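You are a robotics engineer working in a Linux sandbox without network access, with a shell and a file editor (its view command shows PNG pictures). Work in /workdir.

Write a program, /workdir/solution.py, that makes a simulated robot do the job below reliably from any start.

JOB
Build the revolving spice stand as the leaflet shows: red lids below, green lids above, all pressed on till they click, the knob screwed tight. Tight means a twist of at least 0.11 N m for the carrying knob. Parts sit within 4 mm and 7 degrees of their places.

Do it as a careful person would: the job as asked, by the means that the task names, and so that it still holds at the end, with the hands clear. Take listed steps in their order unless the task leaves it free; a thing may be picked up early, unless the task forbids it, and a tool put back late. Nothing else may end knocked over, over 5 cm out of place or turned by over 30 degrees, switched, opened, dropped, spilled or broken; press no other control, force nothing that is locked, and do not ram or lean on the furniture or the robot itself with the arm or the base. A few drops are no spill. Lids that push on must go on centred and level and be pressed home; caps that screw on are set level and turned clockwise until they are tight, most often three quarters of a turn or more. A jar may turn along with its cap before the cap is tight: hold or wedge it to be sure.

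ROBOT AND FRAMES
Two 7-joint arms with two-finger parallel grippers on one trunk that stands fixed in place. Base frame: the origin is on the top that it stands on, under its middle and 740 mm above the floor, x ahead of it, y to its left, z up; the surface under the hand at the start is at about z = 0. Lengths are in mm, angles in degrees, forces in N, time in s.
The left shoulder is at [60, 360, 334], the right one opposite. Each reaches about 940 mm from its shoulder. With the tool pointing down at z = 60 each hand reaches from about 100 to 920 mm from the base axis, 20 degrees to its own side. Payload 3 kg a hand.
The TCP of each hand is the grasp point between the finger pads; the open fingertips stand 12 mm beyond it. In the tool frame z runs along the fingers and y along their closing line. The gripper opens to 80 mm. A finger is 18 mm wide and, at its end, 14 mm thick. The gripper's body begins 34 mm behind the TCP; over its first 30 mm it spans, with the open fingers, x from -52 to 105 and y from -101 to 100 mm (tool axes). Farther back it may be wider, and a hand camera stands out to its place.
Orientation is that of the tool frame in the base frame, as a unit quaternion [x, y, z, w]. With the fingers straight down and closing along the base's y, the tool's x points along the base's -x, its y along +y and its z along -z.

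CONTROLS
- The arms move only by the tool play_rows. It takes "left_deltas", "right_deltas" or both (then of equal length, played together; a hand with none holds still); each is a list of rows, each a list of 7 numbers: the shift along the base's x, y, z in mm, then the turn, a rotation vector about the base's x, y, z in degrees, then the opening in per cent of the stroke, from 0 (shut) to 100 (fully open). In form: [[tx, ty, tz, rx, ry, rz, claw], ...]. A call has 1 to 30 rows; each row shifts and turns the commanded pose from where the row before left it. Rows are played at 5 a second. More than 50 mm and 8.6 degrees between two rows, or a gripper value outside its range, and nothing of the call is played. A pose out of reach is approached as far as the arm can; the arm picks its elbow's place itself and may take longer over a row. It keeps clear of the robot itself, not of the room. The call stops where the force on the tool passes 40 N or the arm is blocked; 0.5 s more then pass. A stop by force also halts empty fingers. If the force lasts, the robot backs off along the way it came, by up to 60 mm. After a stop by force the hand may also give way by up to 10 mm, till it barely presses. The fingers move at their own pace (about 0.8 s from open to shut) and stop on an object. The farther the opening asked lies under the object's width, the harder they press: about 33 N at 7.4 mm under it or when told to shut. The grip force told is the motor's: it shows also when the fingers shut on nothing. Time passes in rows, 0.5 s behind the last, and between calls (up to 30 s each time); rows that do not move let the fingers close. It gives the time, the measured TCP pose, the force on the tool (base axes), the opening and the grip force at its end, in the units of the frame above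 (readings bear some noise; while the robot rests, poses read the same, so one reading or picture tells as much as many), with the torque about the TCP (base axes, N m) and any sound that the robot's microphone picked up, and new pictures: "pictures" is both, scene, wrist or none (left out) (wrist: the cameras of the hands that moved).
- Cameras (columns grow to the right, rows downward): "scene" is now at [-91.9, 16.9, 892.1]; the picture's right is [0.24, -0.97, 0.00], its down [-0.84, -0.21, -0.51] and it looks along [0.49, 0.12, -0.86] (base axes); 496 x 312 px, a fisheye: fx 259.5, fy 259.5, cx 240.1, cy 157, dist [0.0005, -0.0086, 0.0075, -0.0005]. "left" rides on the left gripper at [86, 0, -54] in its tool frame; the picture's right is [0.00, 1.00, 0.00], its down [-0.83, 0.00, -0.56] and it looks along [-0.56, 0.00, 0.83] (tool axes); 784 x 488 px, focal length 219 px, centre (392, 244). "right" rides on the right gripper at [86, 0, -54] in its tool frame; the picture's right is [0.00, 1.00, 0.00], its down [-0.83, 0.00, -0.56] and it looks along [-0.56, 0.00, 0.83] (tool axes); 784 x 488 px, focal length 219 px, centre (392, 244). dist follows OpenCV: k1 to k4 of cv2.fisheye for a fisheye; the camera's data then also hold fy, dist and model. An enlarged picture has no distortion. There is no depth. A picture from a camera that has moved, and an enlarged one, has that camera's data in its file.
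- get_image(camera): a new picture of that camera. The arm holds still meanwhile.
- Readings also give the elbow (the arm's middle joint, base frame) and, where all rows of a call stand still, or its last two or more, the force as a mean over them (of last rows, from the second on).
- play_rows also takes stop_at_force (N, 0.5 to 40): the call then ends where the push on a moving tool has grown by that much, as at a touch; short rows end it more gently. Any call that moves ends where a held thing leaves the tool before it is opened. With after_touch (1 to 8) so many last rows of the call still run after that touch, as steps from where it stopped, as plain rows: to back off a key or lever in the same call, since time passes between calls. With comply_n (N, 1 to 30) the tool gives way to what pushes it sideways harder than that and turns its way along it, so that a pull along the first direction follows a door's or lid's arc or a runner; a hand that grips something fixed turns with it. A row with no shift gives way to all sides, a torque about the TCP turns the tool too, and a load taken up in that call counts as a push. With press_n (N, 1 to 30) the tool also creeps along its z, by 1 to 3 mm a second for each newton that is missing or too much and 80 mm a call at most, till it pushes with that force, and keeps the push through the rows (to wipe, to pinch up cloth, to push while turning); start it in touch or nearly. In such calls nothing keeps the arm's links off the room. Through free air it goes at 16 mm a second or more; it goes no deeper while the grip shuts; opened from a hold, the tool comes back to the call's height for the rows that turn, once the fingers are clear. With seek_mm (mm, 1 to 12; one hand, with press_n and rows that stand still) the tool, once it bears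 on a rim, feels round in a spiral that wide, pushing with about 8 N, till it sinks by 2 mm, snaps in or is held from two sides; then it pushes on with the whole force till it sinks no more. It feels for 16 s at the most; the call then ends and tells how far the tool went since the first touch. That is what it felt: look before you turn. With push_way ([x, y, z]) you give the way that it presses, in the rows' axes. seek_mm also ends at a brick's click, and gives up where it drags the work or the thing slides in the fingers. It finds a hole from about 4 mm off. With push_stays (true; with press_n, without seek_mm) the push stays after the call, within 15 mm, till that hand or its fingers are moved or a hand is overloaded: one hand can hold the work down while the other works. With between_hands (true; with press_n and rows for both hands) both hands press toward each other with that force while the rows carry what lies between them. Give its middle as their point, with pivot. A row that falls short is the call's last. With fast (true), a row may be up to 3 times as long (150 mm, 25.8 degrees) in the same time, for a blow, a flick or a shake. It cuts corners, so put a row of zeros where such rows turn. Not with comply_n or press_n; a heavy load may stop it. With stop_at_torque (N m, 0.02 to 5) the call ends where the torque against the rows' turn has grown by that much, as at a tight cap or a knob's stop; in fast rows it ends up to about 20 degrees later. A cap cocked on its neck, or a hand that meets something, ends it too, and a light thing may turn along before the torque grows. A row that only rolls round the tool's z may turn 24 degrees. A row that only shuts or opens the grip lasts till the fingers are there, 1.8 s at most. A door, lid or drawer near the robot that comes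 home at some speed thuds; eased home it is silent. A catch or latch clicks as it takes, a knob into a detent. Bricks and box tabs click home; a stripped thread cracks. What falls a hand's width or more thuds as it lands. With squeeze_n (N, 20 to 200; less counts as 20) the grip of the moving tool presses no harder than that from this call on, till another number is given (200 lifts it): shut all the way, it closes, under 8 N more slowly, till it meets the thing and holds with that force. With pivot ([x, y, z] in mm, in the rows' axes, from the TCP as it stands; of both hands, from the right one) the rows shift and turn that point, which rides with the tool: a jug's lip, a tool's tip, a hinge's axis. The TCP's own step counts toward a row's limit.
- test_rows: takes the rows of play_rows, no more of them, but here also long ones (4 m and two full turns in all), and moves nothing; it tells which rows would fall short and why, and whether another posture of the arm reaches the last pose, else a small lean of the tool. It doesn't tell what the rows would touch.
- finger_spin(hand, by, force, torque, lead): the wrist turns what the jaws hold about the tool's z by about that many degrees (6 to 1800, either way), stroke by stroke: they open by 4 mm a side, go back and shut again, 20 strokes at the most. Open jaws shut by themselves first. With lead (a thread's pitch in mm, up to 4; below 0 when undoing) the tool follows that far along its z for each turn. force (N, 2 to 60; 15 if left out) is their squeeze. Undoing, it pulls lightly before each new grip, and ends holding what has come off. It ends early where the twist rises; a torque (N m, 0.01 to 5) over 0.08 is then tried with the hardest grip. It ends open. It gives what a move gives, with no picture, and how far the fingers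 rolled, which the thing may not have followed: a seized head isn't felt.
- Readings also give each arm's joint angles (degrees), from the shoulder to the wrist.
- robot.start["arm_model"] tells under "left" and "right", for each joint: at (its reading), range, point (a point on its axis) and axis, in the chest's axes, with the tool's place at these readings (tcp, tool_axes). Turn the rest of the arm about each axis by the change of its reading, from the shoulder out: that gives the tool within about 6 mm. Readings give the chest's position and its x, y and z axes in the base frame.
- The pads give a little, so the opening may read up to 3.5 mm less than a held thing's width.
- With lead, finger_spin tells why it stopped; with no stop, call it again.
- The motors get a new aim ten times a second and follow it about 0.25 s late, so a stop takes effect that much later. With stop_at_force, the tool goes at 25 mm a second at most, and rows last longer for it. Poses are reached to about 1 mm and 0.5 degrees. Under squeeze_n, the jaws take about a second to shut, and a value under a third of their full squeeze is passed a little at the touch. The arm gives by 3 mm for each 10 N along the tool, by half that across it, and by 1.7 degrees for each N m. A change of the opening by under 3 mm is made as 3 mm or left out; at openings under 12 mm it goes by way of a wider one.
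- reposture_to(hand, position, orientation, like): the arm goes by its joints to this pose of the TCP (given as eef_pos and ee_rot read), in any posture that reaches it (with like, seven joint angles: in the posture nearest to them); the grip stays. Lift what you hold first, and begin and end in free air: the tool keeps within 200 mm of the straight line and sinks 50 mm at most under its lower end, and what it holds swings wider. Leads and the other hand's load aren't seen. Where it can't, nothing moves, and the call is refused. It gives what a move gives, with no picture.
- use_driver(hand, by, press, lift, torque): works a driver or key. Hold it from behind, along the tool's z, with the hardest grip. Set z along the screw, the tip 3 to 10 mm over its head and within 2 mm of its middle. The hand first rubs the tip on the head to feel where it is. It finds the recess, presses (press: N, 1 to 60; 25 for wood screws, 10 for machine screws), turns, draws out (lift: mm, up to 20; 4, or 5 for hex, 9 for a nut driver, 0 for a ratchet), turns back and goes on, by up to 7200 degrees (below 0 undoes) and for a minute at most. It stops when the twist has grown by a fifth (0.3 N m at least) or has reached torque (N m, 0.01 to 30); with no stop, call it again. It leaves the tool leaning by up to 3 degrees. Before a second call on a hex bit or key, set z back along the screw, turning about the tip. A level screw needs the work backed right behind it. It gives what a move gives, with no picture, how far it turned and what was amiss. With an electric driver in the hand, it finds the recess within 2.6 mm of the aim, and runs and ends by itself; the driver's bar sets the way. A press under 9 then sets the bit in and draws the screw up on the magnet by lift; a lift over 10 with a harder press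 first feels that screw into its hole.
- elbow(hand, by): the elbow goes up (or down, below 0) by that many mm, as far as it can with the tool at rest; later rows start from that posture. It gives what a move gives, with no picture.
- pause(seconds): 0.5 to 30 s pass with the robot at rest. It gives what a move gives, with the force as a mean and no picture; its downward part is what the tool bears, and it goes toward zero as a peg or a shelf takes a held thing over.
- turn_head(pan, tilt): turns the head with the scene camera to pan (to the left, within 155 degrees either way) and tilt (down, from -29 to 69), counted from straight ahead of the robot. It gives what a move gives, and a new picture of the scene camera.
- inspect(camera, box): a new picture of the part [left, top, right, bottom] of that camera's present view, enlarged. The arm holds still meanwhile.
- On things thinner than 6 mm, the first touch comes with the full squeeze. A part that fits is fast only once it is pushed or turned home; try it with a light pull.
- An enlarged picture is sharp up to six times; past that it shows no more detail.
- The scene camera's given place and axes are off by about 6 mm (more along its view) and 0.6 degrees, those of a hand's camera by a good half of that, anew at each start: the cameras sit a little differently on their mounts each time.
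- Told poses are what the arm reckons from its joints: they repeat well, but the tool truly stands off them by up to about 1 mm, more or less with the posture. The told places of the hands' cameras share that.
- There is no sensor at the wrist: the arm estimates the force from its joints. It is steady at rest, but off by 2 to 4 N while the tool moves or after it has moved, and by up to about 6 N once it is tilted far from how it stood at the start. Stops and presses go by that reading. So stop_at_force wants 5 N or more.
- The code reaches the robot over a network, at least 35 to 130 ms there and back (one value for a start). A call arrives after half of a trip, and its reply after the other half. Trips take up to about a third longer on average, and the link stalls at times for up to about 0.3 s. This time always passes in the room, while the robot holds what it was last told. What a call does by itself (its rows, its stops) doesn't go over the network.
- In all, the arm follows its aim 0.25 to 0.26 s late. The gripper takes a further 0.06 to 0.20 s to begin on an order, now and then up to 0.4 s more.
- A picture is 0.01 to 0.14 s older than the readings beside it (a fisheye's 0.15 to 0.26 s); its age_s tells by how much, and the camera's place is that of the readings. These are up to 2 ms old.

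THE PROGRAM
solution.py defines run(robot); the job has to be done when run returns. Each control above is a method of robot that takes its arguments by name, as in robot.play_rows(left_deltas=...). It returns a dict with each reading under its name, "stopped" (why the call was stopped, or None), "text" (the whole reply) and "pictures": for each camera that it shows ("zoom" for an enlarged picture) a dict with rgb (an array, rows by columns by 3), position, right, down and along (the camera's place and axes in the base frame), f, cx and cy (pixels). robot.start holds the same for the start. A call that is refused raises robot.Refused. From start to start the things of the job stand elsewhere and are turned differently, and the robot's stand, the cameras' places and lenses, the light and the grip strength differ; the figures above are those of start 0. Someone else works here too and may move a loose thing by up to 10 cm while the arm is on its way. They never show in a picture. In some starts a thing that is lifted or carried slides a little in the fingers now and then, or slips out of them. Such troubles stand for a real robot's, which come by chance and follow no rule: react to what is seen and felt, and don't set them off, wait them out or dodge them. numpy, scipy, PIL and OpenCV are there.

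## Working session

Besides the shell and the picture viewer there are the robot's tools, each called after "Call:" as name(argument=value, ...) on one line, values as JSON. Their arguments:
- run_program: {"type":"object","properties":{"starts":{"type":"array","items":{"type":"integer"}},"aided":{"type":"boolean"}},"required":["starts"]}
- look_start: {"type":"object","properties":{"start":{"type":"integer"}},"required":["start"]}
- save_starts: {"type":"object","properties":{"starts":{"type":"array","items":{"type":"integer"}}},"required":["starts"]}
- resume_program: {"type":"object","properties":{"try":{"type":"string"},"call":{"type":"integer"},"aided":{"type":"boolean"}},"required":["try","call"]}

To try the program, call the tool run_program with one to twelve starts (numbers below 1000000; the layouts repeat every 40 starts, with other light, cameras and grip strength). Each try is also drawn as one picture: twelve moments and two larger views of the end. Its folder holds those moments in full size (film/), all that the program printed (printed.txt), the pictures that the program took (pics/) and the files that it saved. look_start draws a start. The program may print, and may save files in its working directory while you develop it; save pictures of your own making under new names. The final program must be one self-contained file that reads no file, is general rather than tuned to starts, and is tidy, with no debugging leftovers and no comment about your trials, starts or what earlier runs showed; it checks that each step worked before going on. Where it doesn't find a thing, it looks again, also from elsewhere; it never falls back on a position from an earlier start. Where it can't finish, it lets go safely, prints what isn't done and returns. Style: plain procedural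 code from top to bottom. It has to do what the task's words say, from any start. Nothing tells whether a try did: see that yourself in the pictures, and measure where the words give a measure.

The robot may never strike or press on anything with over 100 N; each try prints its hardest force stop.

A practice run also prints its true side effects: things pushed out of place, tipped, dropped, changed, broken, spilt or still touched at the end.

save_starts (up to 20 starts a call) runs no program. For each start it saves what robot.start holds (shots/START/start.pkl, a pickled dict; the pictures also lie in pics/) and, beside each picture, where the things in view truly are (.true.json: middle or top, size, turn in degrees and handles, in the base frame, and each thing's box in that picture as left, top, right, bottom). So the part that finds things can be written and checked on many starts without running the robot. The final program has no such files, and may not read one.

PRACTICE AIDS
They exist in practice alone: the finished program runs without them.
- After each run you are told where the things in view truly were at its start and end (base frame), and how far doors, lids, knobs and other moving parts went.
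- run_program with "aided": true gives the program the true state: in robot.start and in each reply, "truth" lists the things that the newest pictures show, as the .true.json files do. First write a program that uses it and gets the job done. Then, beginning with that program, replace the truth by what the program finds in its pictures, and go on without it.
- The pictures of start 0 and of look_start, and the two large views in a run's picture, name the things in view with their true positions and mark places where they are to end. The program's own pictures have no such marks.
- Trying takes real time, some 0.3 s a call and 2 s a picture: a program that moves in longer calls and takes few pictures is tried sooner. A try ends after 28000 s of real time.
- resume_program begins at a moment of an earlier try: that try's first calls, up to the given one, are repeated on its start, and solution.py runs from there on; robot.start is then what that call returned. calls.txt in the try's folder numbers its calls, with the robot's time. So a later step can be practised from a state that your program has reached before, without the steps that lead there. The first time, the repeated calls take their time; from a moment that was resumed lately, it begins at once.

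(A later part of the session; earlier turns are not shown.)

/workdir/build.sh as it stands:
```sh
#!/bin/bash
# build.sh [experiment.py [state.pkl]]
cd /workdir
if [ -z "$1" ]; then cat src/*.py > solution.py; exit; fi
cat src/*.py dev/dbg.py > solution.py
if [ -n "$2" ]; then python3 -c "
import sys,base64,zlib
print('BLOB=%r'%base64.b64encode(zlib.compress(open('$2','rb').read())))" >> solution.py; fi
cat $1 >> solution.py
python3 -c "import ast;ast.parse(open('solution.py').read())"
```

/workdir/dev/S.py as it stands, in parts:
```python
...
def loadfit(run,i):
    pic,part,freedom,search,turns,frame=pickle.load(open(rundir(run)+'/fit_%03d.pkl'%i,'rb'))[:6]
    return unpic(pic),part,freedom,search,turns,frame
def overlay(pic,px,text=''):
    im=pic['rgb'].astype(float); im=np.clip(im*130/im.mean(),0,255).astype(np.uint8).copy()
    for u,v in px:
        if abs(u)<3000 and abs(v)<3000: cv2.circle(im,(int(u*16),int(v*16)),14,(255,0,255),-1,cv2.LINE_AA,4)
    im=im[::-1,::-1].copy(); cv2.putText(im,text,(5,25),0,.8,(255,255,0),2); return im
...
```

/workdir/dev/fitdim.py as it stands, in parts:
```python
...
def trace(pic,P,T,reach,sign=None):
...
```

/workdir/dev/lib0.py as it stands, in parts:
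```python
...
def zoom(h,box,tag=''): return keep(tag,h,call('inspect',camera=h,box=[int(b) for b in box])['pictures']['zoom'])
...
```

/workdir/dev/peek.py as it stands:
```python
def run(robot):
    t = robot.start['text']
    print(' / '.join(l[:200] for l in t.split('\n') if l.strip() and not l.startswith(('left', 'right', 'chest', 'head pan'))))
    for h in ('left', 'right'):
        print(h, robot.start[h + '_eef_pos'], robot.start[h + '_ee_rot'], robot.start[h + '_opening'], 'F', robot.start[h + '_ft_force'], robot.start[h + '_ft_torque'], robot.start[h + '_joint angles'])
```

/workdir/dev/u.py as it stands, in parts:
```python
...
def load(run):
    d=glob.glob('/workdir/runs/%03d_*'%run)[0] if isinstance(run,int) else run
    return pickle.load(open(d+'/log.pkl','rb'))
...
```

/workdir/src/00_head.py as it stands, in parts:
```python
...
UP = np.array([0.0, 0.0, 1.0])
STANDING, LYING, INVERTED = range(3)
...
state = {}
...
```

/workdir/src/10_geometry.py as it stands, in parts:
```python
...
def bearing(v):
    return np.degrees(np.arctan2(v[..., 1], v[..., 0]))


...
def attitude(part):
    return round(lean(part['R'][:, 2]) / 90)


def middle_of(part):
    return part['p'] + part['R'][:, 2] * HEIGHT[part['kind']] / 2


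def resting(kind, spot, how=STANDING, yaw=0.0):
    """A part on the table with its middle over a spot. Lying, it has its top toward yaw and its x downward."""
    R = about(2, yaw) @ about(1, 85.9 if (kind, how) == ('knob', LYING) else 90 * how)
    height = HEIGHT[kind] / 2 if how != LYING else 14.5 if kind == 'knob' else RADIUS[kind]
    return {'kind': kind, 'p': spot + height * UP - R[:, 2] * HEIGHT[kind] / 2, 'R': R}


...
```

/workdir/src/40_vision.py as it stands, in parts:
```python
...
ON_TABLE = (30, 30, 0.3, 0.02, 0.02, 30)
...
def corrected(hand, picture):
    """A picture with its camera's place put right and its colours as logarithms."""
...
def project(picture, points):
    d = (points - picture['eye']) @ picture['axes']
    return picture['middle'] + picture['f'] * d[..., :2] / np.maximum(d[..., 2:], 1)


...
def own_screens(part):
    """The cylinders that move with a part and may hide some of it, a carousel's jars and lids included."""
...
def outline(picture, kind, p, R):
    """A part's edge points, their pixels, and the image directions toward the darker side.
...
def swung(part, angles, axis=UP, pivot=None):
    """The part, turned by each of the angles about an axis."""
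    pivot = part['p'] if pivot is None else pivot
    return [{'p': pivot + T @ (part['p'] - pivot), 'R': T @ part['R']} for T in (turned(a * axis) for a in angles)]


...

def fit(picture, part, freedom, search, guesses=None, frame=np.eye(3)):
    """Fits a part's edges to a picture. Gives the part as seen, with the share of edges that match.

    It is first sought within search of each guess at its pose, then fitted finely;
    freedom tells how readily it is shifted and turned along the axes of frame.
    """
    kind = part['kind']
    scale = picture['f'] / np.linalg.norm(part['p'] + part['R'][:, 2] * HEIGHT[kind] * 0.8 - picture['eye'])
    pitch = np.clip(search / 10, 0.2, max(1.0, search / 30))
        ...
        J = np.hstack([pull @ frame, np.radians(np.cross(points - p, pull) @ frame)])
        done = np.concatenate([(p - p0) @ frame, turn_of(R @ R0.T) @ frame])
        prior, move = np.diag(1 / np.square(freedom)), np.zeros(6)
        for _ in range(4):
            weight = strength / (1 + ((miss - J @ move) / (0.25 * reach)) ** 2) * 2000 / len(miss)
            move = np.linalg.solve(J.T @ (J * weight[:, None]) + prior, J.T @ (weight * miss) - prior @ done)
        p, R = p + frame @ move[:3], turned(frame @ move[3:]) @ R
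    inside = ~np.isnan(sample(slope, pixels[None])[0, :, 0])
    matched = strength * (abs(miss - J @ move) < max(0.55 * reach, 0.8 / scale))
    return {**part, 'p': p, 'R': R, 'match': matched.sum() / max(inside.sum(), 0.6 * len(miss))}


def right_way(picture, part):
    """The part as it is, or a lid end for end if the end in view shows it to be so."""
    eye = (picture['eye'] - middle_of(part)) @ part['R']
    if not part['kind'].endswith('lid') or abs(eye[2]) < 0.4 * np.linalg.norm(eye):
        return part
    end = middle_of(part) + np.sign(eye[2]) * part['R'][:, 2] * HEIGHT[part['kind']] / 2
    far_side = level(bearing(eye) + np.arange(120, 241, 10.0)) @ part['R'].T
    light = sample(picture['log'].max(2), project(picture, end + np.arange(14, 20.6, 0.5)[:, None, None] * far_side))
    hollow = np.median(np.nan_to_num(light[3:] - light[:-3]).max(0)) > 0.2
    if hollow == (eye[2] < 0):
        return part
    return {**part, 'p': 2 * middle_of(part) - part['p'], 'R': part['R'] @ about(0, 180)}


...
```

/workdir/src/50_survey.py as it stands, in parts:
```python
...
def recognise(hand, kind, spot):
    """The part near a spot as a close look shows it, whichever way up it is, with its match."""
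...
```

View /workdir/tmp/a.png

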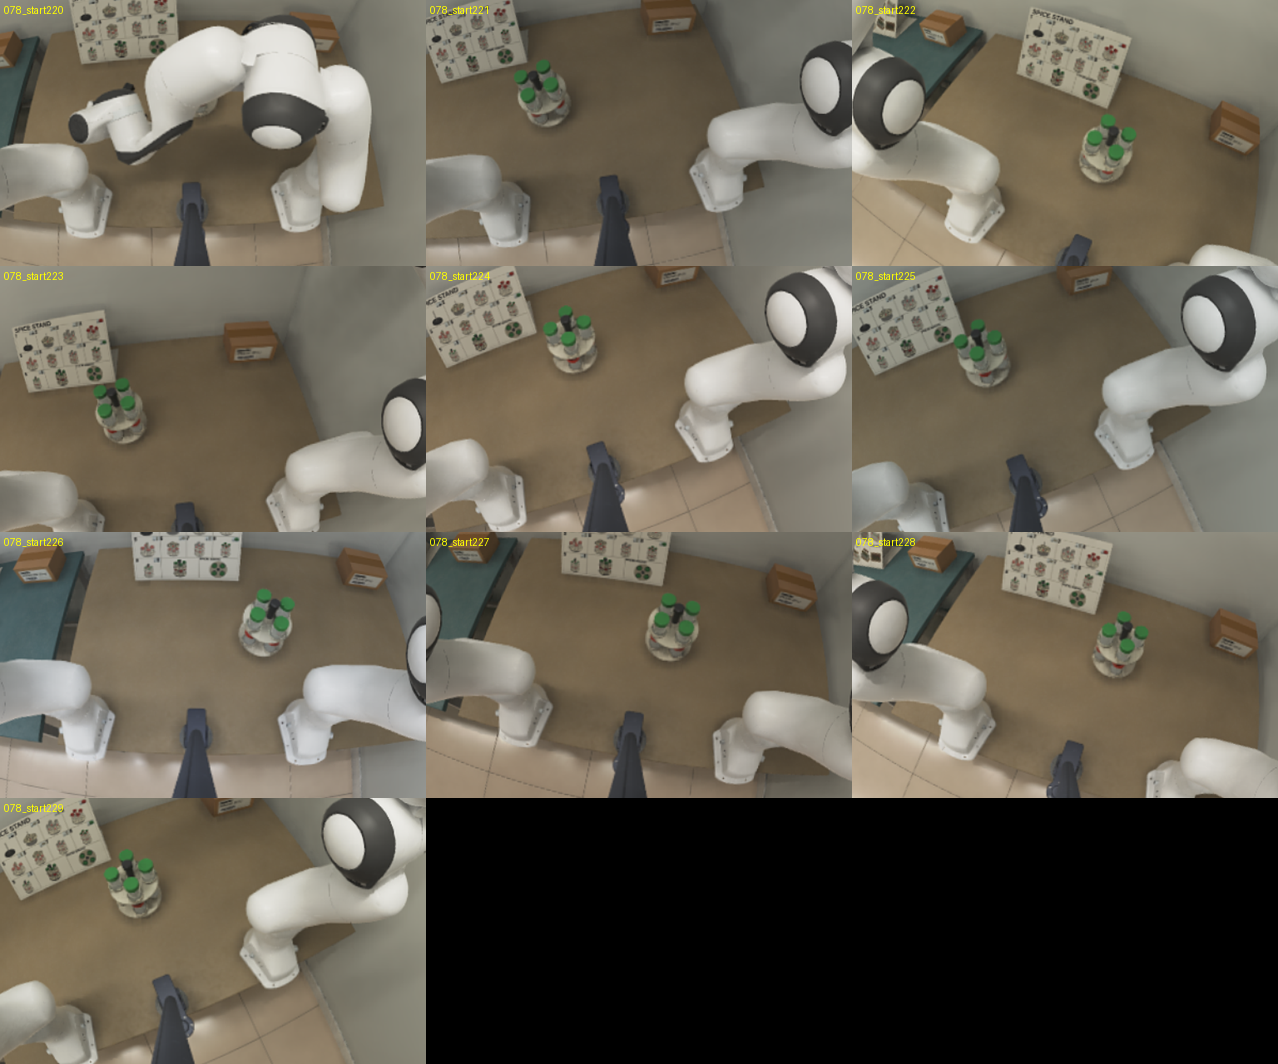

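View /workdir/runs/078_start220/film.png

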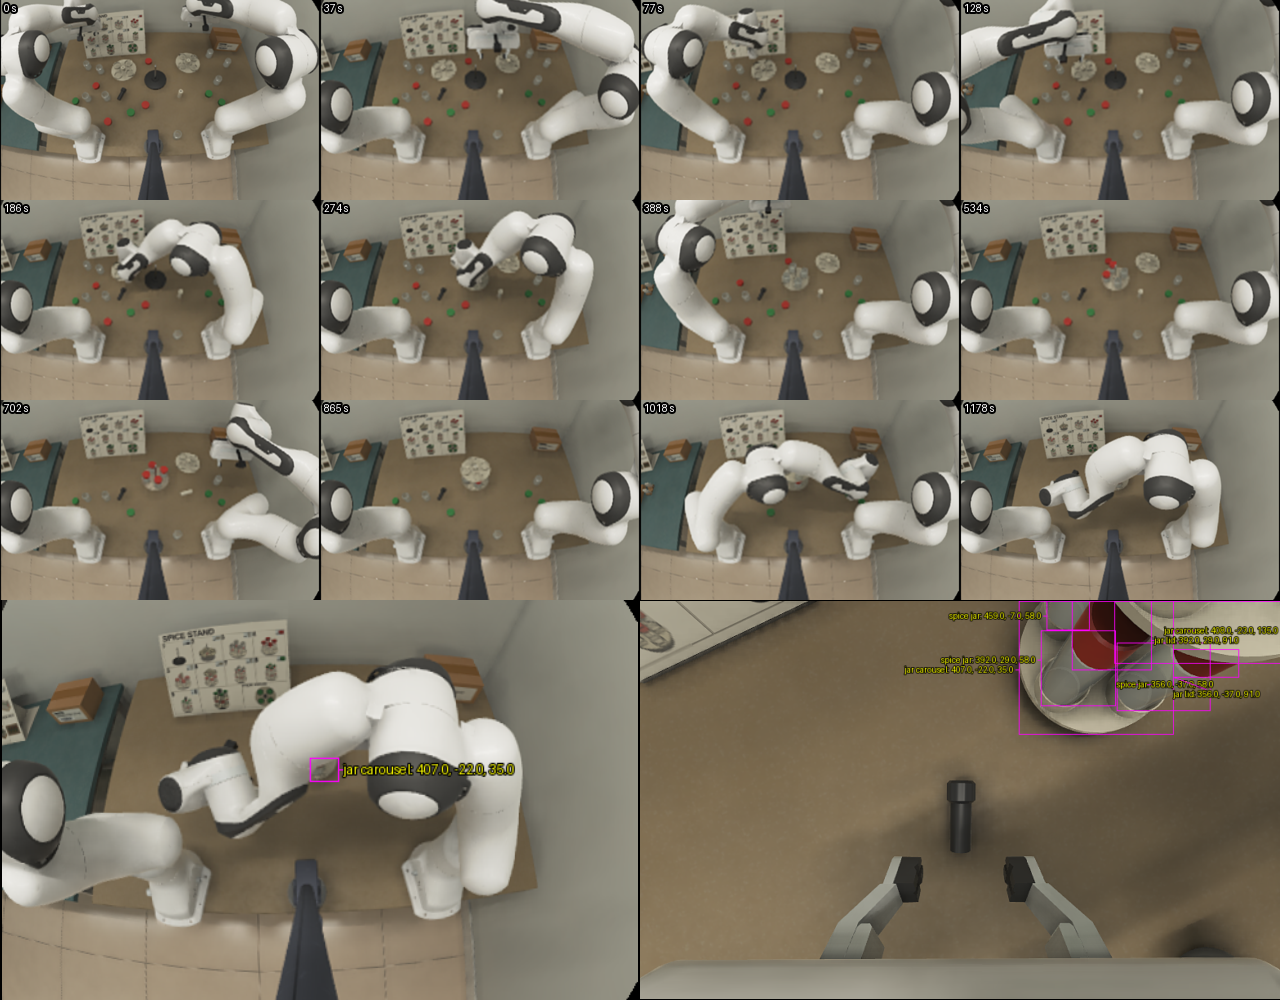

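```bash
cd /workdir; ls runs/078_start220/pics | tail -6; cp dev/peek.py solution.py; f=$(ls runs/078_start220/pics/*zoom*.png | tail -1); cp $f tmp/b.png; cat ${f%.png}.json | tr -d ' \n' | cut -c1-500; for s in 223 226; do echo; awk 'NR>1 && $4=="play_rows"{d=$2-p; if(d<0.75) print $0, d} {p=$2}' runs/078_start$s/calls.txt | head; done; cat dev/stop.py
```

```text
949_zoom.json
949_zoom.png
955_zoom.json
955_zoom.png
962_zoom.json
962_zoom.png
{"position":[325.9,171.1,186.3],"right":[-0.4166,-0.9091,0.0041],"down":[-0.9091,0.4167,0.0062],"along":[-0.0073,-0.0012,-1.0],"f":690.3,"cx":384.1,"cy":173.2,"age_s":0.051}

336 376.3 s play_rows 0.7
341 382.5 s play_rows 0.7
386 439.2 s play_rows 0.7
391 445.6 s play_rows 0.7
442 515.5 s play_rows 0.7
462 545.0 s play_rows 0.7
467 551.2 s play_rows 0.7
519 613.6 s play_rows 0.7
547 648.0 s play_rows 0.7
750 911.6 s play_rows 0.7


_add=add_part
def add_part(places):
    if 'first' not in _n: _n['first']=1; save_state('first')
    _n['adds']=_n.get('adds',0)+1
    if state['axis'][0]<300 and _n['adds']>7: save_state('cut'); raise SystemExit
    return _add(places)
_cal=calibrate
def calibrate(hand):
    try: _cal(hand)
    except Failed:
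        _n['cf']=_n.get('cf',0)+1
        if _n['cf']>0: raise SystemExit
        raise
_run=run
def run(robot):
    try: _run(robot)
    except SystemExit: print('cut')
```

View /workdir/tmp/b.png

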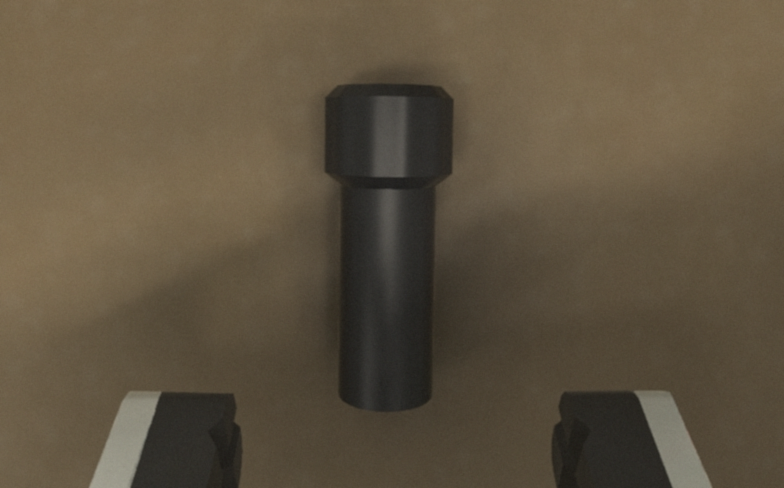

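Call:
resume_program(try="078_start220", call=905, aided=true)

```text
start 220: the program ran to its end; ended at 1166 s after 0 calls; force stops 0; side effects: none; picture: runs/079_start220/film.png
truly, at the start (base frame, mm): spice stand foot middle [408.0, -23.0, 81.0], turned -102.0 degrees; jar carousel middle [492.0, 179.0, 15.0], turned -80.0 degrees; spice jar middle [486.0, 331.0, 34.0], turned -96.0 degrees; spice jar middle [293.0, 270.0, 34.0], turned 141.0 degrees; spice jar middle [526.0, 428.0, 34.0], turned -128.0 degrees; spice jar middle [291.0, 394.0, 34.0], turned 70.0 degrees; jar carousel middle [536.0, -244.0, 15.0], turned 170.0 degrees; spice jar middle [520.0, -517.0, 34.0], turned 143.0 degrees; spice jar middle [594.0, -402.0, 34.0], turned -2.0 degrees; spice jar middle [56.0, -127.0, 34.0], turned 31.0 degrees; spice jar middle [382.0, -413.0, 34.0], turned -172.0 degrees; spacer tube middle [293.0, -161.0, 35.0], turned 145.0 degrees; jar lid middle [379.0, 351.0, 9.0], turned -116.0 degrees; jar lid middle [546.0, 17.0, 9.0], turned -94.0 degrees; jar lid middle [146.0, 254.0, 9.0], turned 64.0 degrees; jar lid middle [241.0, 39.0, 9.0], turned 48.0 degrees
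truly, at the end (base frame, mm): spice stand foot middle [408.0, -23.0, 81.0], turned -102.0 degrees; jar carousel middle [407.0, -22.0, 35.0], turned -28.0 degrees; spice jar middle [423.0, -74.0, 58.0], turned -81.0 degrees; spice jar middle [356.0, -37.0, 58.0], turned 83.0 degrees; jar carousel middle [408.0, -23.0, 135.0], turned 154.0 degrees; spice jar middle [459.0, -7.0, 58.0], turned 161.0 degrees; spice jar middle [392.0, 29.0, 58.0], turned 133.0 degrees; jar lid middle [392.0, 29.0, 91.0], turned -142.0 degrees; jar lid middle [356.0, -37.0, 91.0], turned -109.0 degrees; carrying knob middle [312.0, 180.0, 15.0], turned 155.0 degrees; leaflet middle [707.0, 248.0, 133.0], turned -89.0 degrees
t: 1166.4
left [472.3, 360.0, 783.4] [0.368, 0.893, 0.101, 0.238] 61.6 F [-0.8, 1.7, 1.5] [-0.25, 0.03, -0.4] [0.8, -25.0, -0.4, 85.1, -0.6, 90.0, -44.5]
right [288.6, 189.2, 120.3] [0.935, -0.206, 0.282, 0.062] 47.6 F [-1.1, 1.3, -2.1] [0.14, -0.21, -0.04] [72.9, 29.6, 2.3, 111.0, -43.4, 54.9, -49.7]
```

```bash
cd /workdir; ./build.sh; cat dev/S.py | head -40; for s in 220 223 226; do echo == $s; awk '$4=="get_image"{ if ($1-l>40) print $1; l=$1}' runs/078_start$s/calls.txt | tr '\n' ' '; done; echo; python3 - <<'E'
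import re
for s in (223,226):
    L=[l.split() for l in open(f'/workdir/runs/078_start{s}/calls.txt')]
    g=[i for i,l in enumerate(L) if l[3]=='get_image']; firsts=[i for a,i in zip([-99]+g,g) if i-a>40][1:]
    for i in firsts: print(s,' '.join('%s:%s:%s'%(l[0],l[1],l[3][:4]) for l in L[i-28:i+1]),'\n')
E
```

```text
"""offline access to src"""
import glob,pickle,sys,types
sys.path.insert(0,'/workdir/dev')
exec(''.join(open(f).read() for f in sorted(glob.glob('/workdir/src/*.py'))))
from u import sheet
from PIL import Image
np.set_printoptions(linewidth=220,suppress=True,precision=2)
def unpic(p):
    rgb=cv2.imdecode(p['rgb'],1); return {**p,'rgb':rgb,'log':np.log(rgb.astype(np.float32)+8)}
def rundir(run): return run if run.startswith('/') else '/workdir/runs/'+run
def loadfit(run,i):
    pic,part,freedom,search,turns,frame=pickle.load(open(rundir(run)+'/fit_%03d.pkl'%i,'rb'))[:6]
    return unpic(pic),part,freedom,search,turns,frame
def overlay(pic,px,text=''):
    im=pic['rgb'].astype(float); im=np.clip(im*130/im.mean(),0,255).astype(np.uint8).copy()
    for u,v in px:
        if abs(u)<3000 and abs(v)<3000: cv2.circle(im,(int(u*16),int(v*16)),14,(255,0,255),-1,cv2.LINE_AA,4)
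    im=im[::-1,::-1].copy(); cv2.putText(im,text,(5,25),0,.8,(255,255,0),2); return im
def old(p): return {'rgb':p['rgb'],'position':p['eye'],'right':p['axes'][:,0],'down':p['axes'][:,1],'along':p['axes'][:,2],'f':p['f'],'cx':p['middle'][0]+.5,'cy':p['middle'][1]+.5}
def loadstate(path):
    keep,n=pickle.load(open(glob.glob('/workdir/runs/'+path)[0],'rb')); state.clear(); state.update(keep); state['now']=keep.get('_now',{})
def set_hand(hand,q):
    p,R=forward(hand,q)[:2]; state['aim'][hand]=(p,R)
    state['now'].update({hand+'_eef_pos':p,hand+'_ee_rot':Rotation.from_matrix(R).as_quat(),hand+'_joint angles':q,hand+'_opening':45})
== 220
291 517 == 223
218 893 965 == 226
772 
223 190:213.4:play 191:214.4:repo 192:214.5:insp 193:215.9:play 194:218.1:play 195:219.1:play 196:220.4:play 197:221.7:test 198:223.8:play 199:223.8:insp 200:224.8:play 201:226.9:play 202:228.1:play 203:228.9:play 204:236.5:play 205:237.5:play 206:238.7:play 207:239.8:play 208:240.6:play 209:241.9:play 210:242.0:test 211:244.6:play 212:246.5:play 213:248.4:repo 214:250.6:play 215:251.6:repo 216:251.7:test 217:254.6:play 218:254.7:get_ 

223 865:1038.6:play 866:1038.8:test 867:1042.8:play 868:1043.8:repo 869:1043.8:insp 870:1045.3:play 871:1047.6:play 872:1048.8:play 873:1050.1:play 874:1050.5:test 875:1053.3:play 876:1053.3:insp 877:1053.5:test 878:1054.3:play 879:1054.3:insp 880:1057.9:play 881:1058.0:insp 882:1059.1:play 883:1060.2:play 884:1061.6:play 885:1061.7:test 886:1063.5:play 887:1065.4:play 888:1066.7:repo 889:1068.6:play 890:1069.7:repo 891:1069.7:test 892:1072.5:play 893:1072.6:get_ 

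223 937:1120.3:insp 938:1123.9:play 939:1124.0:insp 940:1125.7:play 941:1126.5:play 942:1127.8:play 943:1128.0:test 944:1131.2:play 945:1132.2:repo 946:1132.3:test 947:1134.1:play 948:1134.1:insp 949:1134.5:insp 950:1134.6:test 951:1136.4:play 952:1136.4:insp 953:1137.5:play 954:1138.4:test 955:1141.6:play 956:1142.7:repo 957:1142.7:insp 958:1144.1:play 959:1146.3:play 960:1147.3:play 961:1148.7:play 962:1148.8:test 963:1153.3:play 964:1155.5:repo 965:1155.6:get_ 

226 744:971.9:play 745:972.1:insp 746:973.4:play 747:974.2:play 748:975.6:play 749:975.8:test 750:980.7:play 751:982.2:repo 752:982.4:insp 753:983.8:play 754:986.1:play 755:987.1:play 756:988.6:play 757:989.0:test 758:991.7:play 759:992.9:repo 760:993.0:insp 761:993.2:test 762:994.0:play 763:994.2:insp 764:997.9:play 765:998.0:insp 766:999.2:play 767:1000.2:play 768:1001.7:play 769:1001.8:test 770:1005.8:play 771:1008.0:repo 772:1008.1:get_ 
```

```bash
cd /workdir; cat > dev/zooms.py <<'E'
"""zooms.py RUN call call ...: the zoom pictures of these inspect calls"""
import sys,glob,re,cv2,numpy as np
sys.path.insert(0,'/workdir/dev')
ims=[]
for arg in sys.argv[1:]:
    run,calls=arg.split(':'); L=[l.split() for l in open(f'/workdir/runs/{run}/calls.txt')]
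    ins=[l[0] for l in L if l[3]=='inspect']; zs=sorted(glob.glob(f'/workdir/runs/{run}/pics/*zoom.png'),key=lambda f:int(re.search(r'(\d+)_zoom',f)[1]))
    assert len(ins)==len(zs),(len(ins),len(zs))
    for c in calls.split(','):
        f=zs[ins.index(c)]; im=cv2.imread(f); print(c,f); k=min(420/im.shape[1],280/im.shape[0]); im=cv2.resize(im,None,fx=k,fy=k)
        o=np.zeros((280,420,3),np.uint8); o[:im.shape[0],:im.shape[1]]=im; cv2.putText(o,run[-3:]+' '+c,(4,18),0,.6,(0,255,255),2); ims.append(o)
while len(ims)%3: ims.append(0*ims[0])
cv2.imwrite('/workdir/tmp/a.png',np.vstack([np.hstack(ims[i:i+3]) for i in range(0,len(ims),3)]))
E
python3 dev/zooms.py 078_start226:760,763,765 078_start223:876,879,881; cp dev/peek.py solution.py
```

```text
760 /workdir/runs/078_start226/pics/817_zoom.png
763 /workdir/runs/078_start226/pics/820_zoom.png
765 /workdir/runs/078_start226/pics/822_zoom.png
876 /workdir/runs/078_start223/pics/934_zoom.png
879 /workdir/runs/078_start223/pics/937_zoom.png
881 /workdir/runs/078_start223/pics/939_zoom.png
```

View /workdir/tmp/a.png

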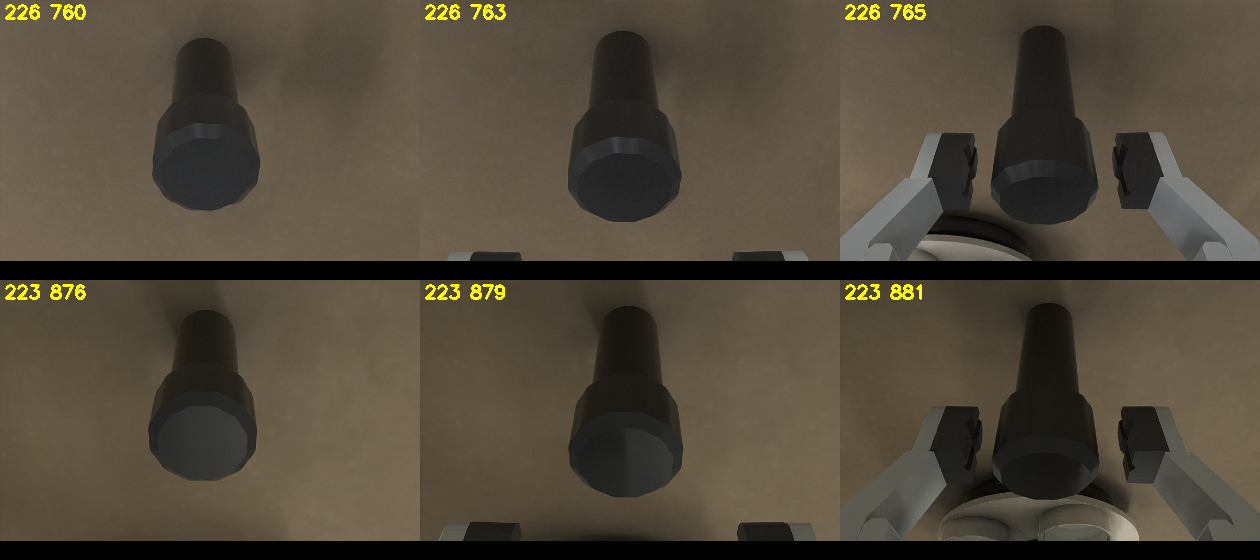

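Call:
resume_program(try="078_start226", call=765, aided=true)

```text
start 226: the program ran to its end; ended at 998 s after 0 calls; force stops 0; side effects: none; picture: runs/080_start226/film.png
truly, at the start (base frame, mm): spice stand foot middle [359.0, -226.0, 81.0], turned -172.0 degrees; jar carousel middle [485.0, -40.0, 15.0], turned -90.0 degrees; spice jar middle [273.0, -35.0, 34.0], turned 20.0 degrees; spice jar middle [261.0, 126.0, 34.0], turned 126.0 degrees; spice jar middle [565.0, 120.0, 34.0], turned 69.0 degrees; spice jar middle [453.0, 270.0, 34.0], turned 167.0 degrees; jar carousel middle [595.0, -334.0, 15.0], turned 176.0 degrees; spice jar middle [339.0, -402.0, 34.0], turned 72.0 degrees; spice jar middle [234.0, -378.0, 34.0], turned 153.0 degrees; spice jar middle [552.0, -498.0, 34.0], turned -40.0 degrees; spice jar middle [475.0, -546.0, 34.0], turned -148.0 degrees; spacer tube middle [242.0, -121.0, 35.0], turned -3.0 degrees; jar lid middle [207.0, -253.0, 9.0], turned -119.0 degrees; jar lid middle [165.0, -165.0, 9.0], turned 111.0 degrees; jar lid middle [506.0, -199.0, 9.0], turned 120.0 degrees; jar lid middle [335.0, -484.0, 9.0], turned -54.0 degrees
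truly, at the end (base frame, mm): spice stand foot middle [359.0, -226.0, 81.0], turned -172.0 degrees; jar carousel middle [359.0, -226.0, 35.0], turned 161.0 degrees; spice jar middle [309.0, -247.0, 158.0], turned 58.0 degrees; spice jar middle [310.0, -250.0, 58.0], turned -36.0 degrees; spice jar middle [407.0, -203.0, 158.0], turned 101.0 degrees; jar carousel middle [359.0, -225.0, 135.0], turned 159.0 degrees; spice jar middle [335.0, -178.0, 58.0], turned 52.0 degrees; spice jar middle [380.0, -275.0, 158.0], turned 11.0 degrees; spice jar middle [336.0, -176.0, 158.0], turned 44.0 degrees; spice jar middle [407.0, -203.0, 58.0], turned -106.0 degrees; jar lid middle [310.0, -250.0, 91.0], turned 135.0 degrees; jar lid middle [335.0, -178.0, 91.0], turned 44.0 degrees; jar lid middle [336.0, -176.0, 191.0], turned -85.0 degrees; jar lid middle [407.0, -203.0, 191.0], turned 12.0 degrees; jar lid middle [380.0, -275.0, 191.0], turned -36.0 degrees; jar lid middle [309.0, -247.0, 191.0], turned 97.0 degrees
2.65 times; it has an f, cx and cy of its own
left [438.5, 3.5, 68.8] [0.706, 0.708, -0.001, -0.001] 47.5 F [-1.7, 0.3, 0.7] [-0.02, 0.0, -0.03] [42.3, 23.1, 0.9, 132.7, -0.4, 24.3, -46.4]
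right [471.7, -359.7, 783.8] [-0.371, 0.892, -0.1, 0.24] 39.9 F [2.3, -1.8, -0.9] [0.21, 0.14, 0.16] [0.7, -25.1, -0.4, 85.1, -0.3, 89.9, -45.0]
```

```bash
cd /workdir; cat > solution.py <<'E'
def show(tag, r):
    print(tag, r['left_eef_pos'], 'open', r['left_opening'], 'grip', r['left_grip_force'], 'F', r['left_ft_force'], 'T', r['left_ft_torque'], r['stopped'])

def run(robot):
    row = lambda z, c: [[0, 0, z, 0, 0, 0, c]]
    r = robot.play_rows(left_deltas=row(0, 0)); show('shut', r); print(r['text'][-600:])
    show('open', robot.play_rows(left_deltas=row(0, 59)))
    z = robot.pause(seconds=0.5)['left_eef_pos'][2]
    show('back', robot.play_rows(left_deltas=row(68.8 - z, 59)))
    for c in (43, 39, 35, 31, 0):
        show('to %d' % c, robot.play_rows(left_deltas=row(0, c) * 2))
    show('open', robot.play_rows(left_deltas=row(0, 59)))
    show('shut', robot.play_rows(left_deltas=row(0, 0)))
    show('open', robot.play_rows(left_deltas=row(0, 59)))
    show('shut 200', robot.play_rows(left_deltas=row(0, 0), squeeze_n=200))
E
```

```text
(no output)
```

Call:
resume_program(try="078_start226", call=765, aided=true)

```text
start 226: the program ran to its end; ended at 1014 s after 13 calls; force stops 1, the hardest at 40 N; side effects: spice knob is still touched; picture: runs/081_start226/film.png
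truly, at the start (base frame, mm): spice stand foot middle [359.0, -226.0, 81.0], turned -172.0 degrees; jar carousel middle [485.0, -40.0, 15.0], turned -90.0 degrees; spice jar middle [273.0, -35.0, 34.0], turned 20.0 degrees; spice jar middle [261.0, 126.0, 34.0], turned 126.0 degrees; spice jar middle [565.0, 120.0, 34.0], turned 69.0 degrees; spice jar middle [453.0, 270.0, 34.0], turned 167.0 degrees; jar carousel middle [595.0, -334.0, 15.0], turned 176.0 degrees; spice jar middle [339.0, -402.0, 34.0], turned 72.0 degrees; spice jar middle [234.0, -378.0, 34.0], turned 153.0 degrees; spice jar middle [552.0, -498.0, 34.0], turned -40.0 degrees; spice jar middle [475.0, -546.0, 34.0], turned -148.0 degrees; spacer tube middle [242.0, -121.0, 35.0], turned -3.0 degrees; jar lid middle [207.0, -253.0, 9.0], turned -119.0 degrees; jar lid middle [165.0, -165.0, 9.0], turned 111.0 degrees; jar lid middle [506.0, -199.0, 9.0], turned 120.0 degrees; jar lid middle [335.0, -484.0, 9.0], turned -54.0 degrees
truly, at the end (base frame, mm): spice stand foot middle [359.0, -226.0, 81.0], turned -172.0 degrees; jar carousel middle [359.0, -226.0, 35.0], turned 161.0 degrees; spice jar middle [309.0, -247.0, 158.0], turned 58.0 degrees; spice jar middle [310.0, -250.0, 58.0], turned -36.0 degrees; spice jar middle [407.0, -203.0, 158.0], turned 101.0 degrees; jar carousel middle [359.0, -225.0, 135.0], turned 159.0 degrees; spice jar middle [335.0, -178.0, 58.0], turned 52.0 degrees; spice jar middle [380.0, -275.0, 158.0], turned 11.0 degrees; spice jar middle [336.0, -176.0, 158.0], turned 44.0 degrees; spice jar middle [407.0, -203.0, 58.0], turned -106.0 degrees; jar lid middle [336.0, -176.0, 191.0], turned -85.0 degrees; jar lid middle [407.0, -203.0, 191.0], turned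 12.0 degrees; jar lid middle [380.0, -275.0, 191.0], turned -36.0 degrees; jar lid middle [309.0, -247.0, 191.0], turned 97.0 degrees; carrying knob middle [438.0, 5.0, 39.0], turned 27.0 degrees; leaflet middle [715.0, 49.0, 133.0], turned -90.0 degrees
shut [438.4, 3.6, 69.2] open 31.6 grip 38.8 F [-0.7, -0.4, 0.6] T [0.05, 0.06, -0.06] stopped in row 1 (left hand): the force on the tool passed its limit at 40 N (the readings are from after the stop); the commanded pose is now the measured one
ight_mean force: [2.29, -1.66, -0.9]
right_ft_torque: [0.22, 0.17, 0.15]
right_opening: 39.9
right_grip_force: 0.1
right_joint angles: [0.7, -25.1, -0.4, 85.1, -0.3, 89.9, -45.0]
right_elbow: [1.0, -361.0, 654.8]
left joints allow a turn about the tool's z of: [200.0, -210.0]
chest position: [0.1, -0.0, 334.1]
chest axes: [[1.0, 0.0, 0.0], [0.0, 1.0, 0.0], [0.0, 0.0, 1.0]]
head pan, tilt: [1.0, 68.2]
stops so far: 1, the hardest at 40 N
stopped in row 1 (left hand): the force on the tool passed its limit at 40 N (the readings are from after the stop); the commanded pose is now the measured one
open [438.4, 3.6, 69.1] open 47.6 grip 0.1 F [-0.7, -0.3, 0.3] T [0.05, 0.07, -0.06] None
back [438.4, 3.6, 69.2] open 47.6 grip 0.2 F [-0.8, -0.3, 0.2] T [0.06, 0.06, -0.06] None
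to 43 [438.4, 3.6, 69.1] open 34.6 grip 0.1 F [-0.8, -0.3, 0.3] T [0.05, 0.07, -0.05] None
to 39 [438.4, 3.6, 69.1] open 31.6 grip 15.3 F [-0.7, -0.4, 0.4] T [0.06, 0.07, -0.07] None
to 35 [438.4, 3.6, 69.1] open 31.6 grip 23.1 F [-0.7, -0.4, 0.3] T [0.06, 0.07, -0.06] None
to 31 [438.4, 3.6, 69.2] open 31.6 grip 38.6 F [-0.6, -0.4, 0.5] T [0.05, 0.06, -0.06] None
to 0 [438.4, 3.6, 69.2] open 31.6 grip 39.1 F [-0.5, -0.3, 0.5] T [0.05, 0.06, -0.06] None
open [438.4, 3.7, 69.1] open 47.6 grip 0.1 F [-0.7, -0.3, 0.2] T [0.05, 0.08, -0.05] None
shut [438.5, 3.7, 69.2] open 31.6 grip 38.5 F [-0.5, -0.3, 0.0] T [0.02, 0.04, -0.07] None
open [438.5, 3.7, 69.1] open 47.6 grip 0.1 F [-0.6, -0.3, -0.1] T [0.02, 0.05, -0.06] None
shut 200 [438.7, 3.6, 69.2] open 31.6 grip 38.4 F [-0.2, -0.5, 0.5] T [0.05, 0.07, -0.04] None
```

```bash
cd /workdir; cat > solution.py <<'E'
def show(tag, r):
    print(tag, r['t'], 'open', r['left_opening'], 'grip', r['left_grip_force'], 'F', r['left_ft_force'], r['stopped'])

def run(robot):
    row = lambda z, c: [[0, 0, z, 0, 0, 0, c]]
    show('near', robot.play_rows(left_deltas=row(0, 100 * 31.5 / 80)))
    show('shut', robot.play_rows(left_deltas=row(0, 0)))
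E
```

```text
(no output)
```

Call:
resume_program(try="078_start226", call=765, aided=true)

```text
start 226: the program ran to its end; ended at 1001 s after 2 calls; force stops 0; side effects: spice knob is still touched; picture: runs/082_start226/film.png
truly, at the start (base frame, mm): spice stand foot middle [359.0, -226.0, 81.0], turned -172.0 degrees; jar carousel middle [485.0, -40.0, 15.0], turned -90.0 degrees; spice jar middle [273.0, -35.0, 34.0], turned 20.0 degrees; spice jar middle [261.0, 126.0, 34.0], turned 126.0 degrees; spice jar middle [565.0, 120.0, 34.0], turned 69.0 degrees; spice jar middle [453.0, 270.0, 34.0], turned 167.0 degrees; jar carousel middle [595.0, -334.0, 15.0], turned 176.0 degrees; spice jar middle [339.0, -402.0, 34.0], turned 72.0 degrees; spice jar middle [234.0, -378.0, 34.0], turned 153.0 degrees; spice jar middle [552.0, -498.0, 34.0], turned -40.0 degrees; spice jar middle [475.0, -546.0, 34.0], turned -148.0 degrees; spacer tube middle [242.0, -121.0, 35.0], turned -3.0 degrees; jar lid middle [207.0, -253.0, 9.0], turned -119.0 degrees; jar lid middle [165.0, -165.0, 9.0], turned 111.0 degrees; jar lid middle [506.0, -199.0, 9.0], turned 120.0 degrees; jar lid middle [335.0, -484.0, 9.0], turned -54.0 degrees
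truly, at the end (base frame, mm): spice stand foot middle [359.0, -226.0, 81.0], turned -172.0 degrees; jar carousel middle [359.0, -226.0, 35.0], turned 161.0 degrees; spice jar middle [309.0, -247.0, 158.0], turned 58.0 degrees; spice jar middle [310.0, -250.0, 58.0], turned -36.0 degrees; spice jar middle [407.0, -203.0, 158.0], turned 101.0 degrees; jar carousel middle [359.0, -225.0, 135.0], turned 159.0 degrees; spice jar middle [335.0, -178.0, 58.0], turned 52.0 degrees; spice jar middle [380.0, -275.0, 158.0], turned 11.0 degrees; spice jar middle [336.0, -176.0, 158.0], turned 44.0 degrees; spice jar middle [407.0, -203.0, 58.0], turned -106.0 degrees; jar lid middle [336.0, -176.0, 191.0], turned -85.0 degrees; jar lid middle [407.0, -203.0, 191.0], turned 12.0 degrees; jar lid middle [380.0, -275.0, 191.0], turned -36.0 degrees; jar lid middle [309.0, -247.0, 191.0], turned 97.0 degrees; carrying knob middle [438.0, 4.0, 39.0], turned 27.0 degrees; leaflet middle [715.0, 49.0, 133.0], turned -90.0 degrees
near 999.0 open 31.8 grip 1.5 F [-1.0, 0.1, 0.7] None
shut 1000.6 open 31.5 grip 37.4 F [-1.0, 0.2, 0.2] None
```

```bash
cd /workdir; cat > tmp/x.py <<'E'
import sys,json,re; sys.path.insert(0,'/workdir/dev')
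import S
from S import *
run='078_start220'
L=[l.split() for l in open(f'runs/{run}/calls.txt')]; ins=[int(l[0]) for l in L if l[3]=='inspect']
zs=sorted(glob.glob(f'runs/{run}/pics/*zoom.png'),key=lambda f:int(re.search(r'(\d+)_zoom',f)[1]))
state.update({'camera fix':{'left':np.zeros(6)},'built':[],'loose':[],'calibrated':['left']})
spot=np.array([312.,180,0]); ims=[]
for c,f in zip(ins,zs):
    j=json.load(open(f[:-3]+'json')); rgb=np.array(Image.open(f).convert('RGB'))
    pic=corrected('left',{**{k:np.array(v) for k,v in j.items()},'rgb':rgb}); u,v=project(pic,spot+25*UP)
    if abs(u-rgb.shape[1]/2)<90 and abs(v-rgb.shape[0]/2)<110 and pic['f']>300:
        pic.update(screens=[],own=own_screens(resting('knob',spot)),rgb=rgb)
        out=[]
        for yaw in (-25,155):
            k=resting('knob',spot,LYING,yaw); s=fit(pic,k,ON_TABLE,8,swung(k,range(-8,9,2),pivot=middle_of(k))); out.append('%d: %.2f'%(yaw,s['match']))
        S.picture_of=lambda *a:pic
        rs=[S.recognise('left','knob',spot+d) for d in ([0,0,0],[10,-5,0],[20,-10,0],[-12,6,0],[0,12,0])]
        print(c,out,[('%.2f'%r['match'],int(bearing(r['R'][:,2])),attitude(r)) for r in rs])
        ims.append(cv2.resize(overlay(pic,outline(pic,'knob',rs[0]['p'],rs[0]['R'])[1],str(c)),(600,400)))
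Image.fromarray(np.vstack([np.hstack(ims[i:i+2]+[0*ims[0]]*(2-len(ims[i:i+2]))) for i in range(0,len(ims),2)])).save('tmp/a.png')
E
python3 tmp/x.py
```

```text
115 ['-25: 0.67', '155: 0.38'] [('0.68', -24, 1), ('0.70', -24, 1), ('0.70', -24, 1), ('0.69', -24, 1), ('0.69', -24, 1)]
171 ['-25: 0.08', '155: 0.09'] [('0.29', 30, 0), ('0.30', 25, 0), ('0.23', -65, 1), ('0.31', 24, 0), ('0.30', 33, 0)]
174 ['-25: 0.17', '155: 0.11'] [('0.23', -66, 1), ('0.24', -65, 1), ('0.23', -66, 1), ('0.22', -66, 1), ('0.21', -65, 1)]
217 ['-25: 0.38', '155: 0.14'] [('0.28', 107, 1), ('0.29', 107, 1), ('0.28', 108, 1), ('0.29', 108, 1), ('0.30', 108, 1)]
265 ['-25: 0.25', '155: 0.10'] [('0.20', -70, 1), ('0.21', -60, 1), ('0.24', -25, 1), ('0.19', -69, 1), ('0.19', -69, 1)]
361 ['-25: 0.57', '155: 0.26'] [('0.53', -25, 1), ('0.55', -25, 1), ('0.53', -25, 1), ('0.51', -25, 1), ('0.53', -25, 1)]
573 ['-25: 0.57', '155: 0.36'] [('0.61', -25, 1), ('0.60', -25, 1), ('0.47', -24, 1), ('0.59', -25, 1), ('0.60', -25, 1)]
903 ['-25: 0.63', '155: 0.23'] [('0.64', -25, 1), ('0.67', -25, 1), ('0.66', -25, 1), ('0.65', -25, 1), ('0.66', -25, 1)]
```

View /workdir/tmp/a.png

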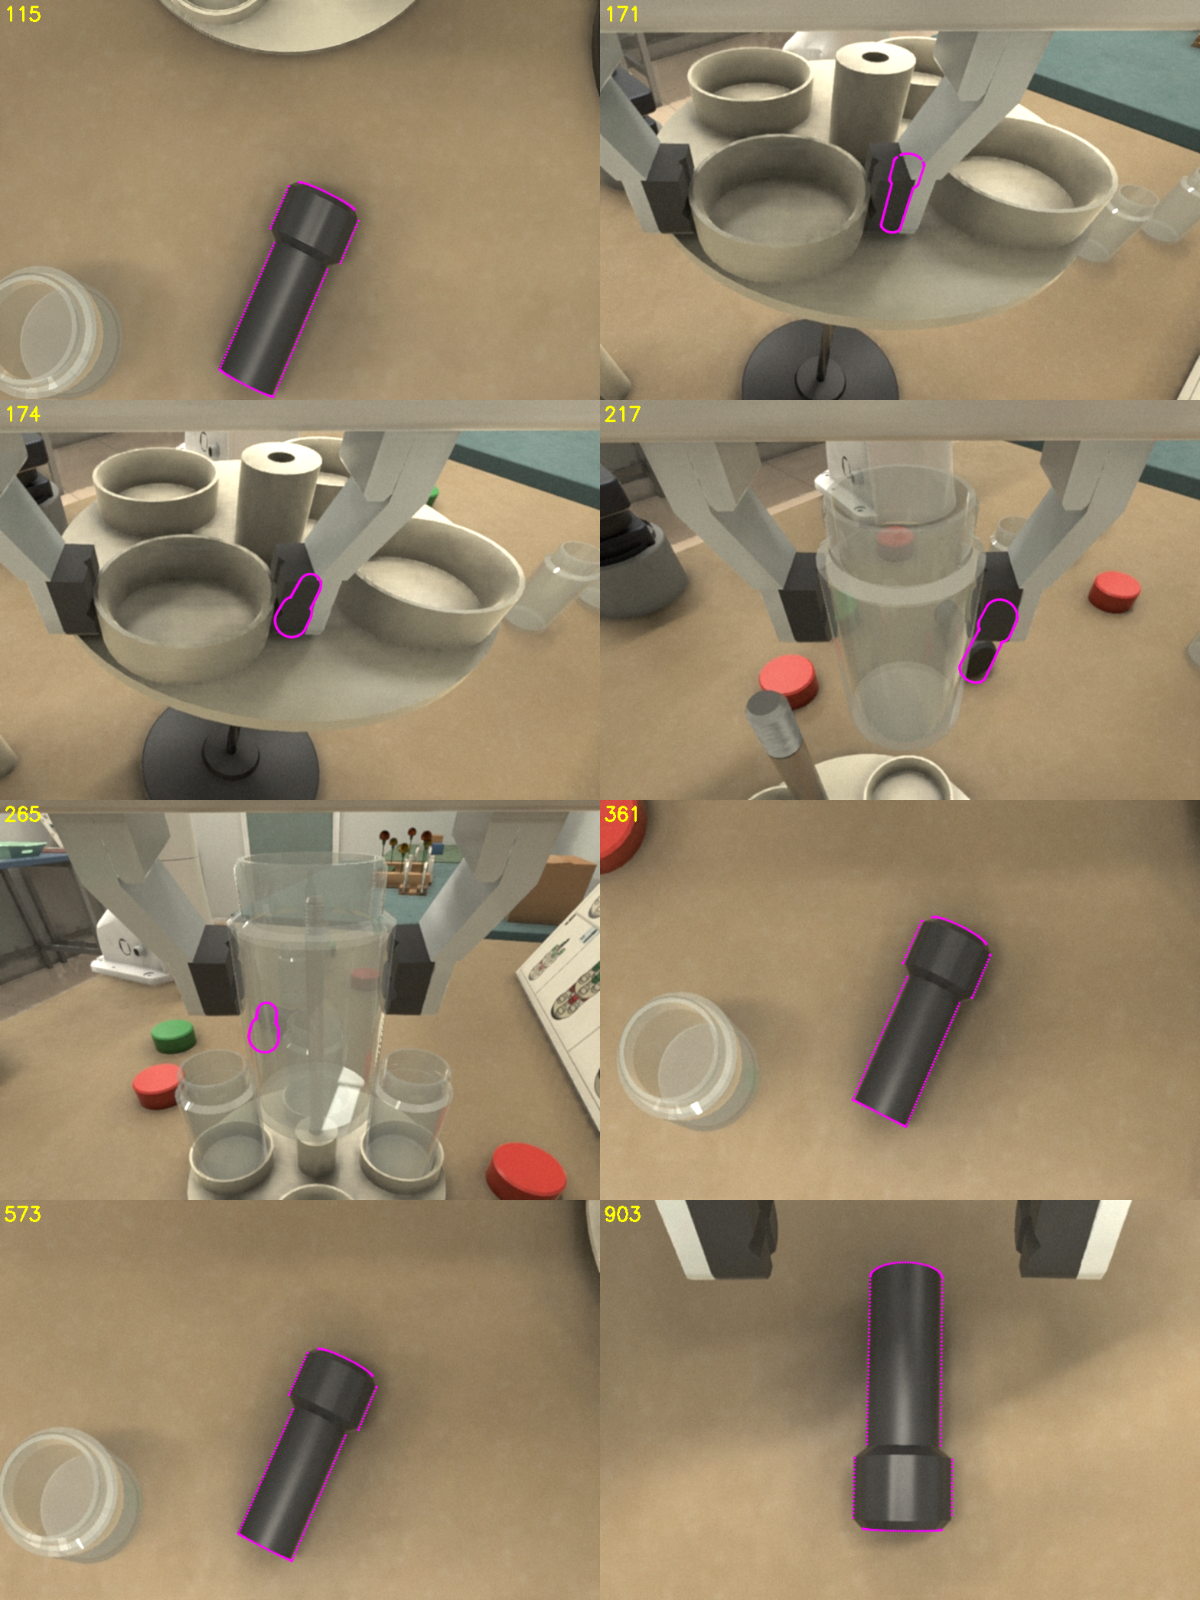

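```bash
cd /workdir; cat > tmp/x.py <<'E'
import sys,json,re; sys.path.insert(0,'/workdir/dev')
import S
from S import *
src=open('src/40_vision.py').read(); a=src.index('def fit('); b=src.index('def right_way')
def variant(tol):
    g=dict(vars(S)); exec(src[a:b].replace('max(0.55 * reach, 0.8 / scale)','max(%f, 0.8 / scale)'%tol),g); return g['fit']
V={t:variant(t) for t in (0.385,0.6,0.8)}
state.update({'built':[],'loose':[]}); rows=[]
for tr in sorted(glob.glob('runs/0[5-7]*/trace.txt')):
    run=tr.split('/')[1]; seen=set()
    for m in re.finditer(r'\[(\d+) t=\d+\] fit (\d+) knob match (\S+)',open(tr).read()):
        try: pic,part,freedom,search,turns,frame=loadfit(run,int(m[2]))
        except Exception: continue
        if search!=8 or attitude(part)!=LYING or m[1] in seen or not turns or len(turns)!=9: continue
        seen.add(m[1]); mid=middle_of(part)*[1,1,0]; yaw=bearing(part['R'][:,2])
        old=[V[0.385](pic,part,ON_TABLE,8,swung(part,range(e-8,e+9,2),pivot=middle_of(part))) for e in (0,180)]
        r=[[V[t](pic,part,ON_TABLE,8,swung(part,range(e-8,e+9,2),pivot=middle_of(part)))['match'] for e in (0,180)] for t in (0.6,0.8)]
        r=np.array([[o['match'] for o in old]]+r); r=r[:,np.argsort(-r[2])]; rows.append(r.ravel())
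rows=np.array(rows); rows=rows[rows[:,4]>0.45]; print(len(rows))
print(np.percentile(rows,[0,5,25,50,75,100],axis=0)); print('margin',np.percentile(rows[:,0::2]-rows[:,1::2],[0,5,25,50],axis=0))
E
timeout 550 python3 tmp/x.py
```

```text
47
[[0.46 0.18 0.46 0.18 0.46 0.18]
 [0.49 0.22 0.49 0.22 0.49 0.22]
 [0.54 0.24 0.54 0.24 0.54 0.24]
 [0.57 0.27 0.57 0.27 0.57 0.27]
 [0.6  0.3  0.61 0.3  0.61 0.3 ]
 [0.67 0.37 0.68 0.37 0.68 0.37]]
margin [[0.18 0.18 0.18]
 [0.2  0.19 0.19]
 [0.24 0.24 0.25]
 [0.29 0.3  0.3 ]]
```

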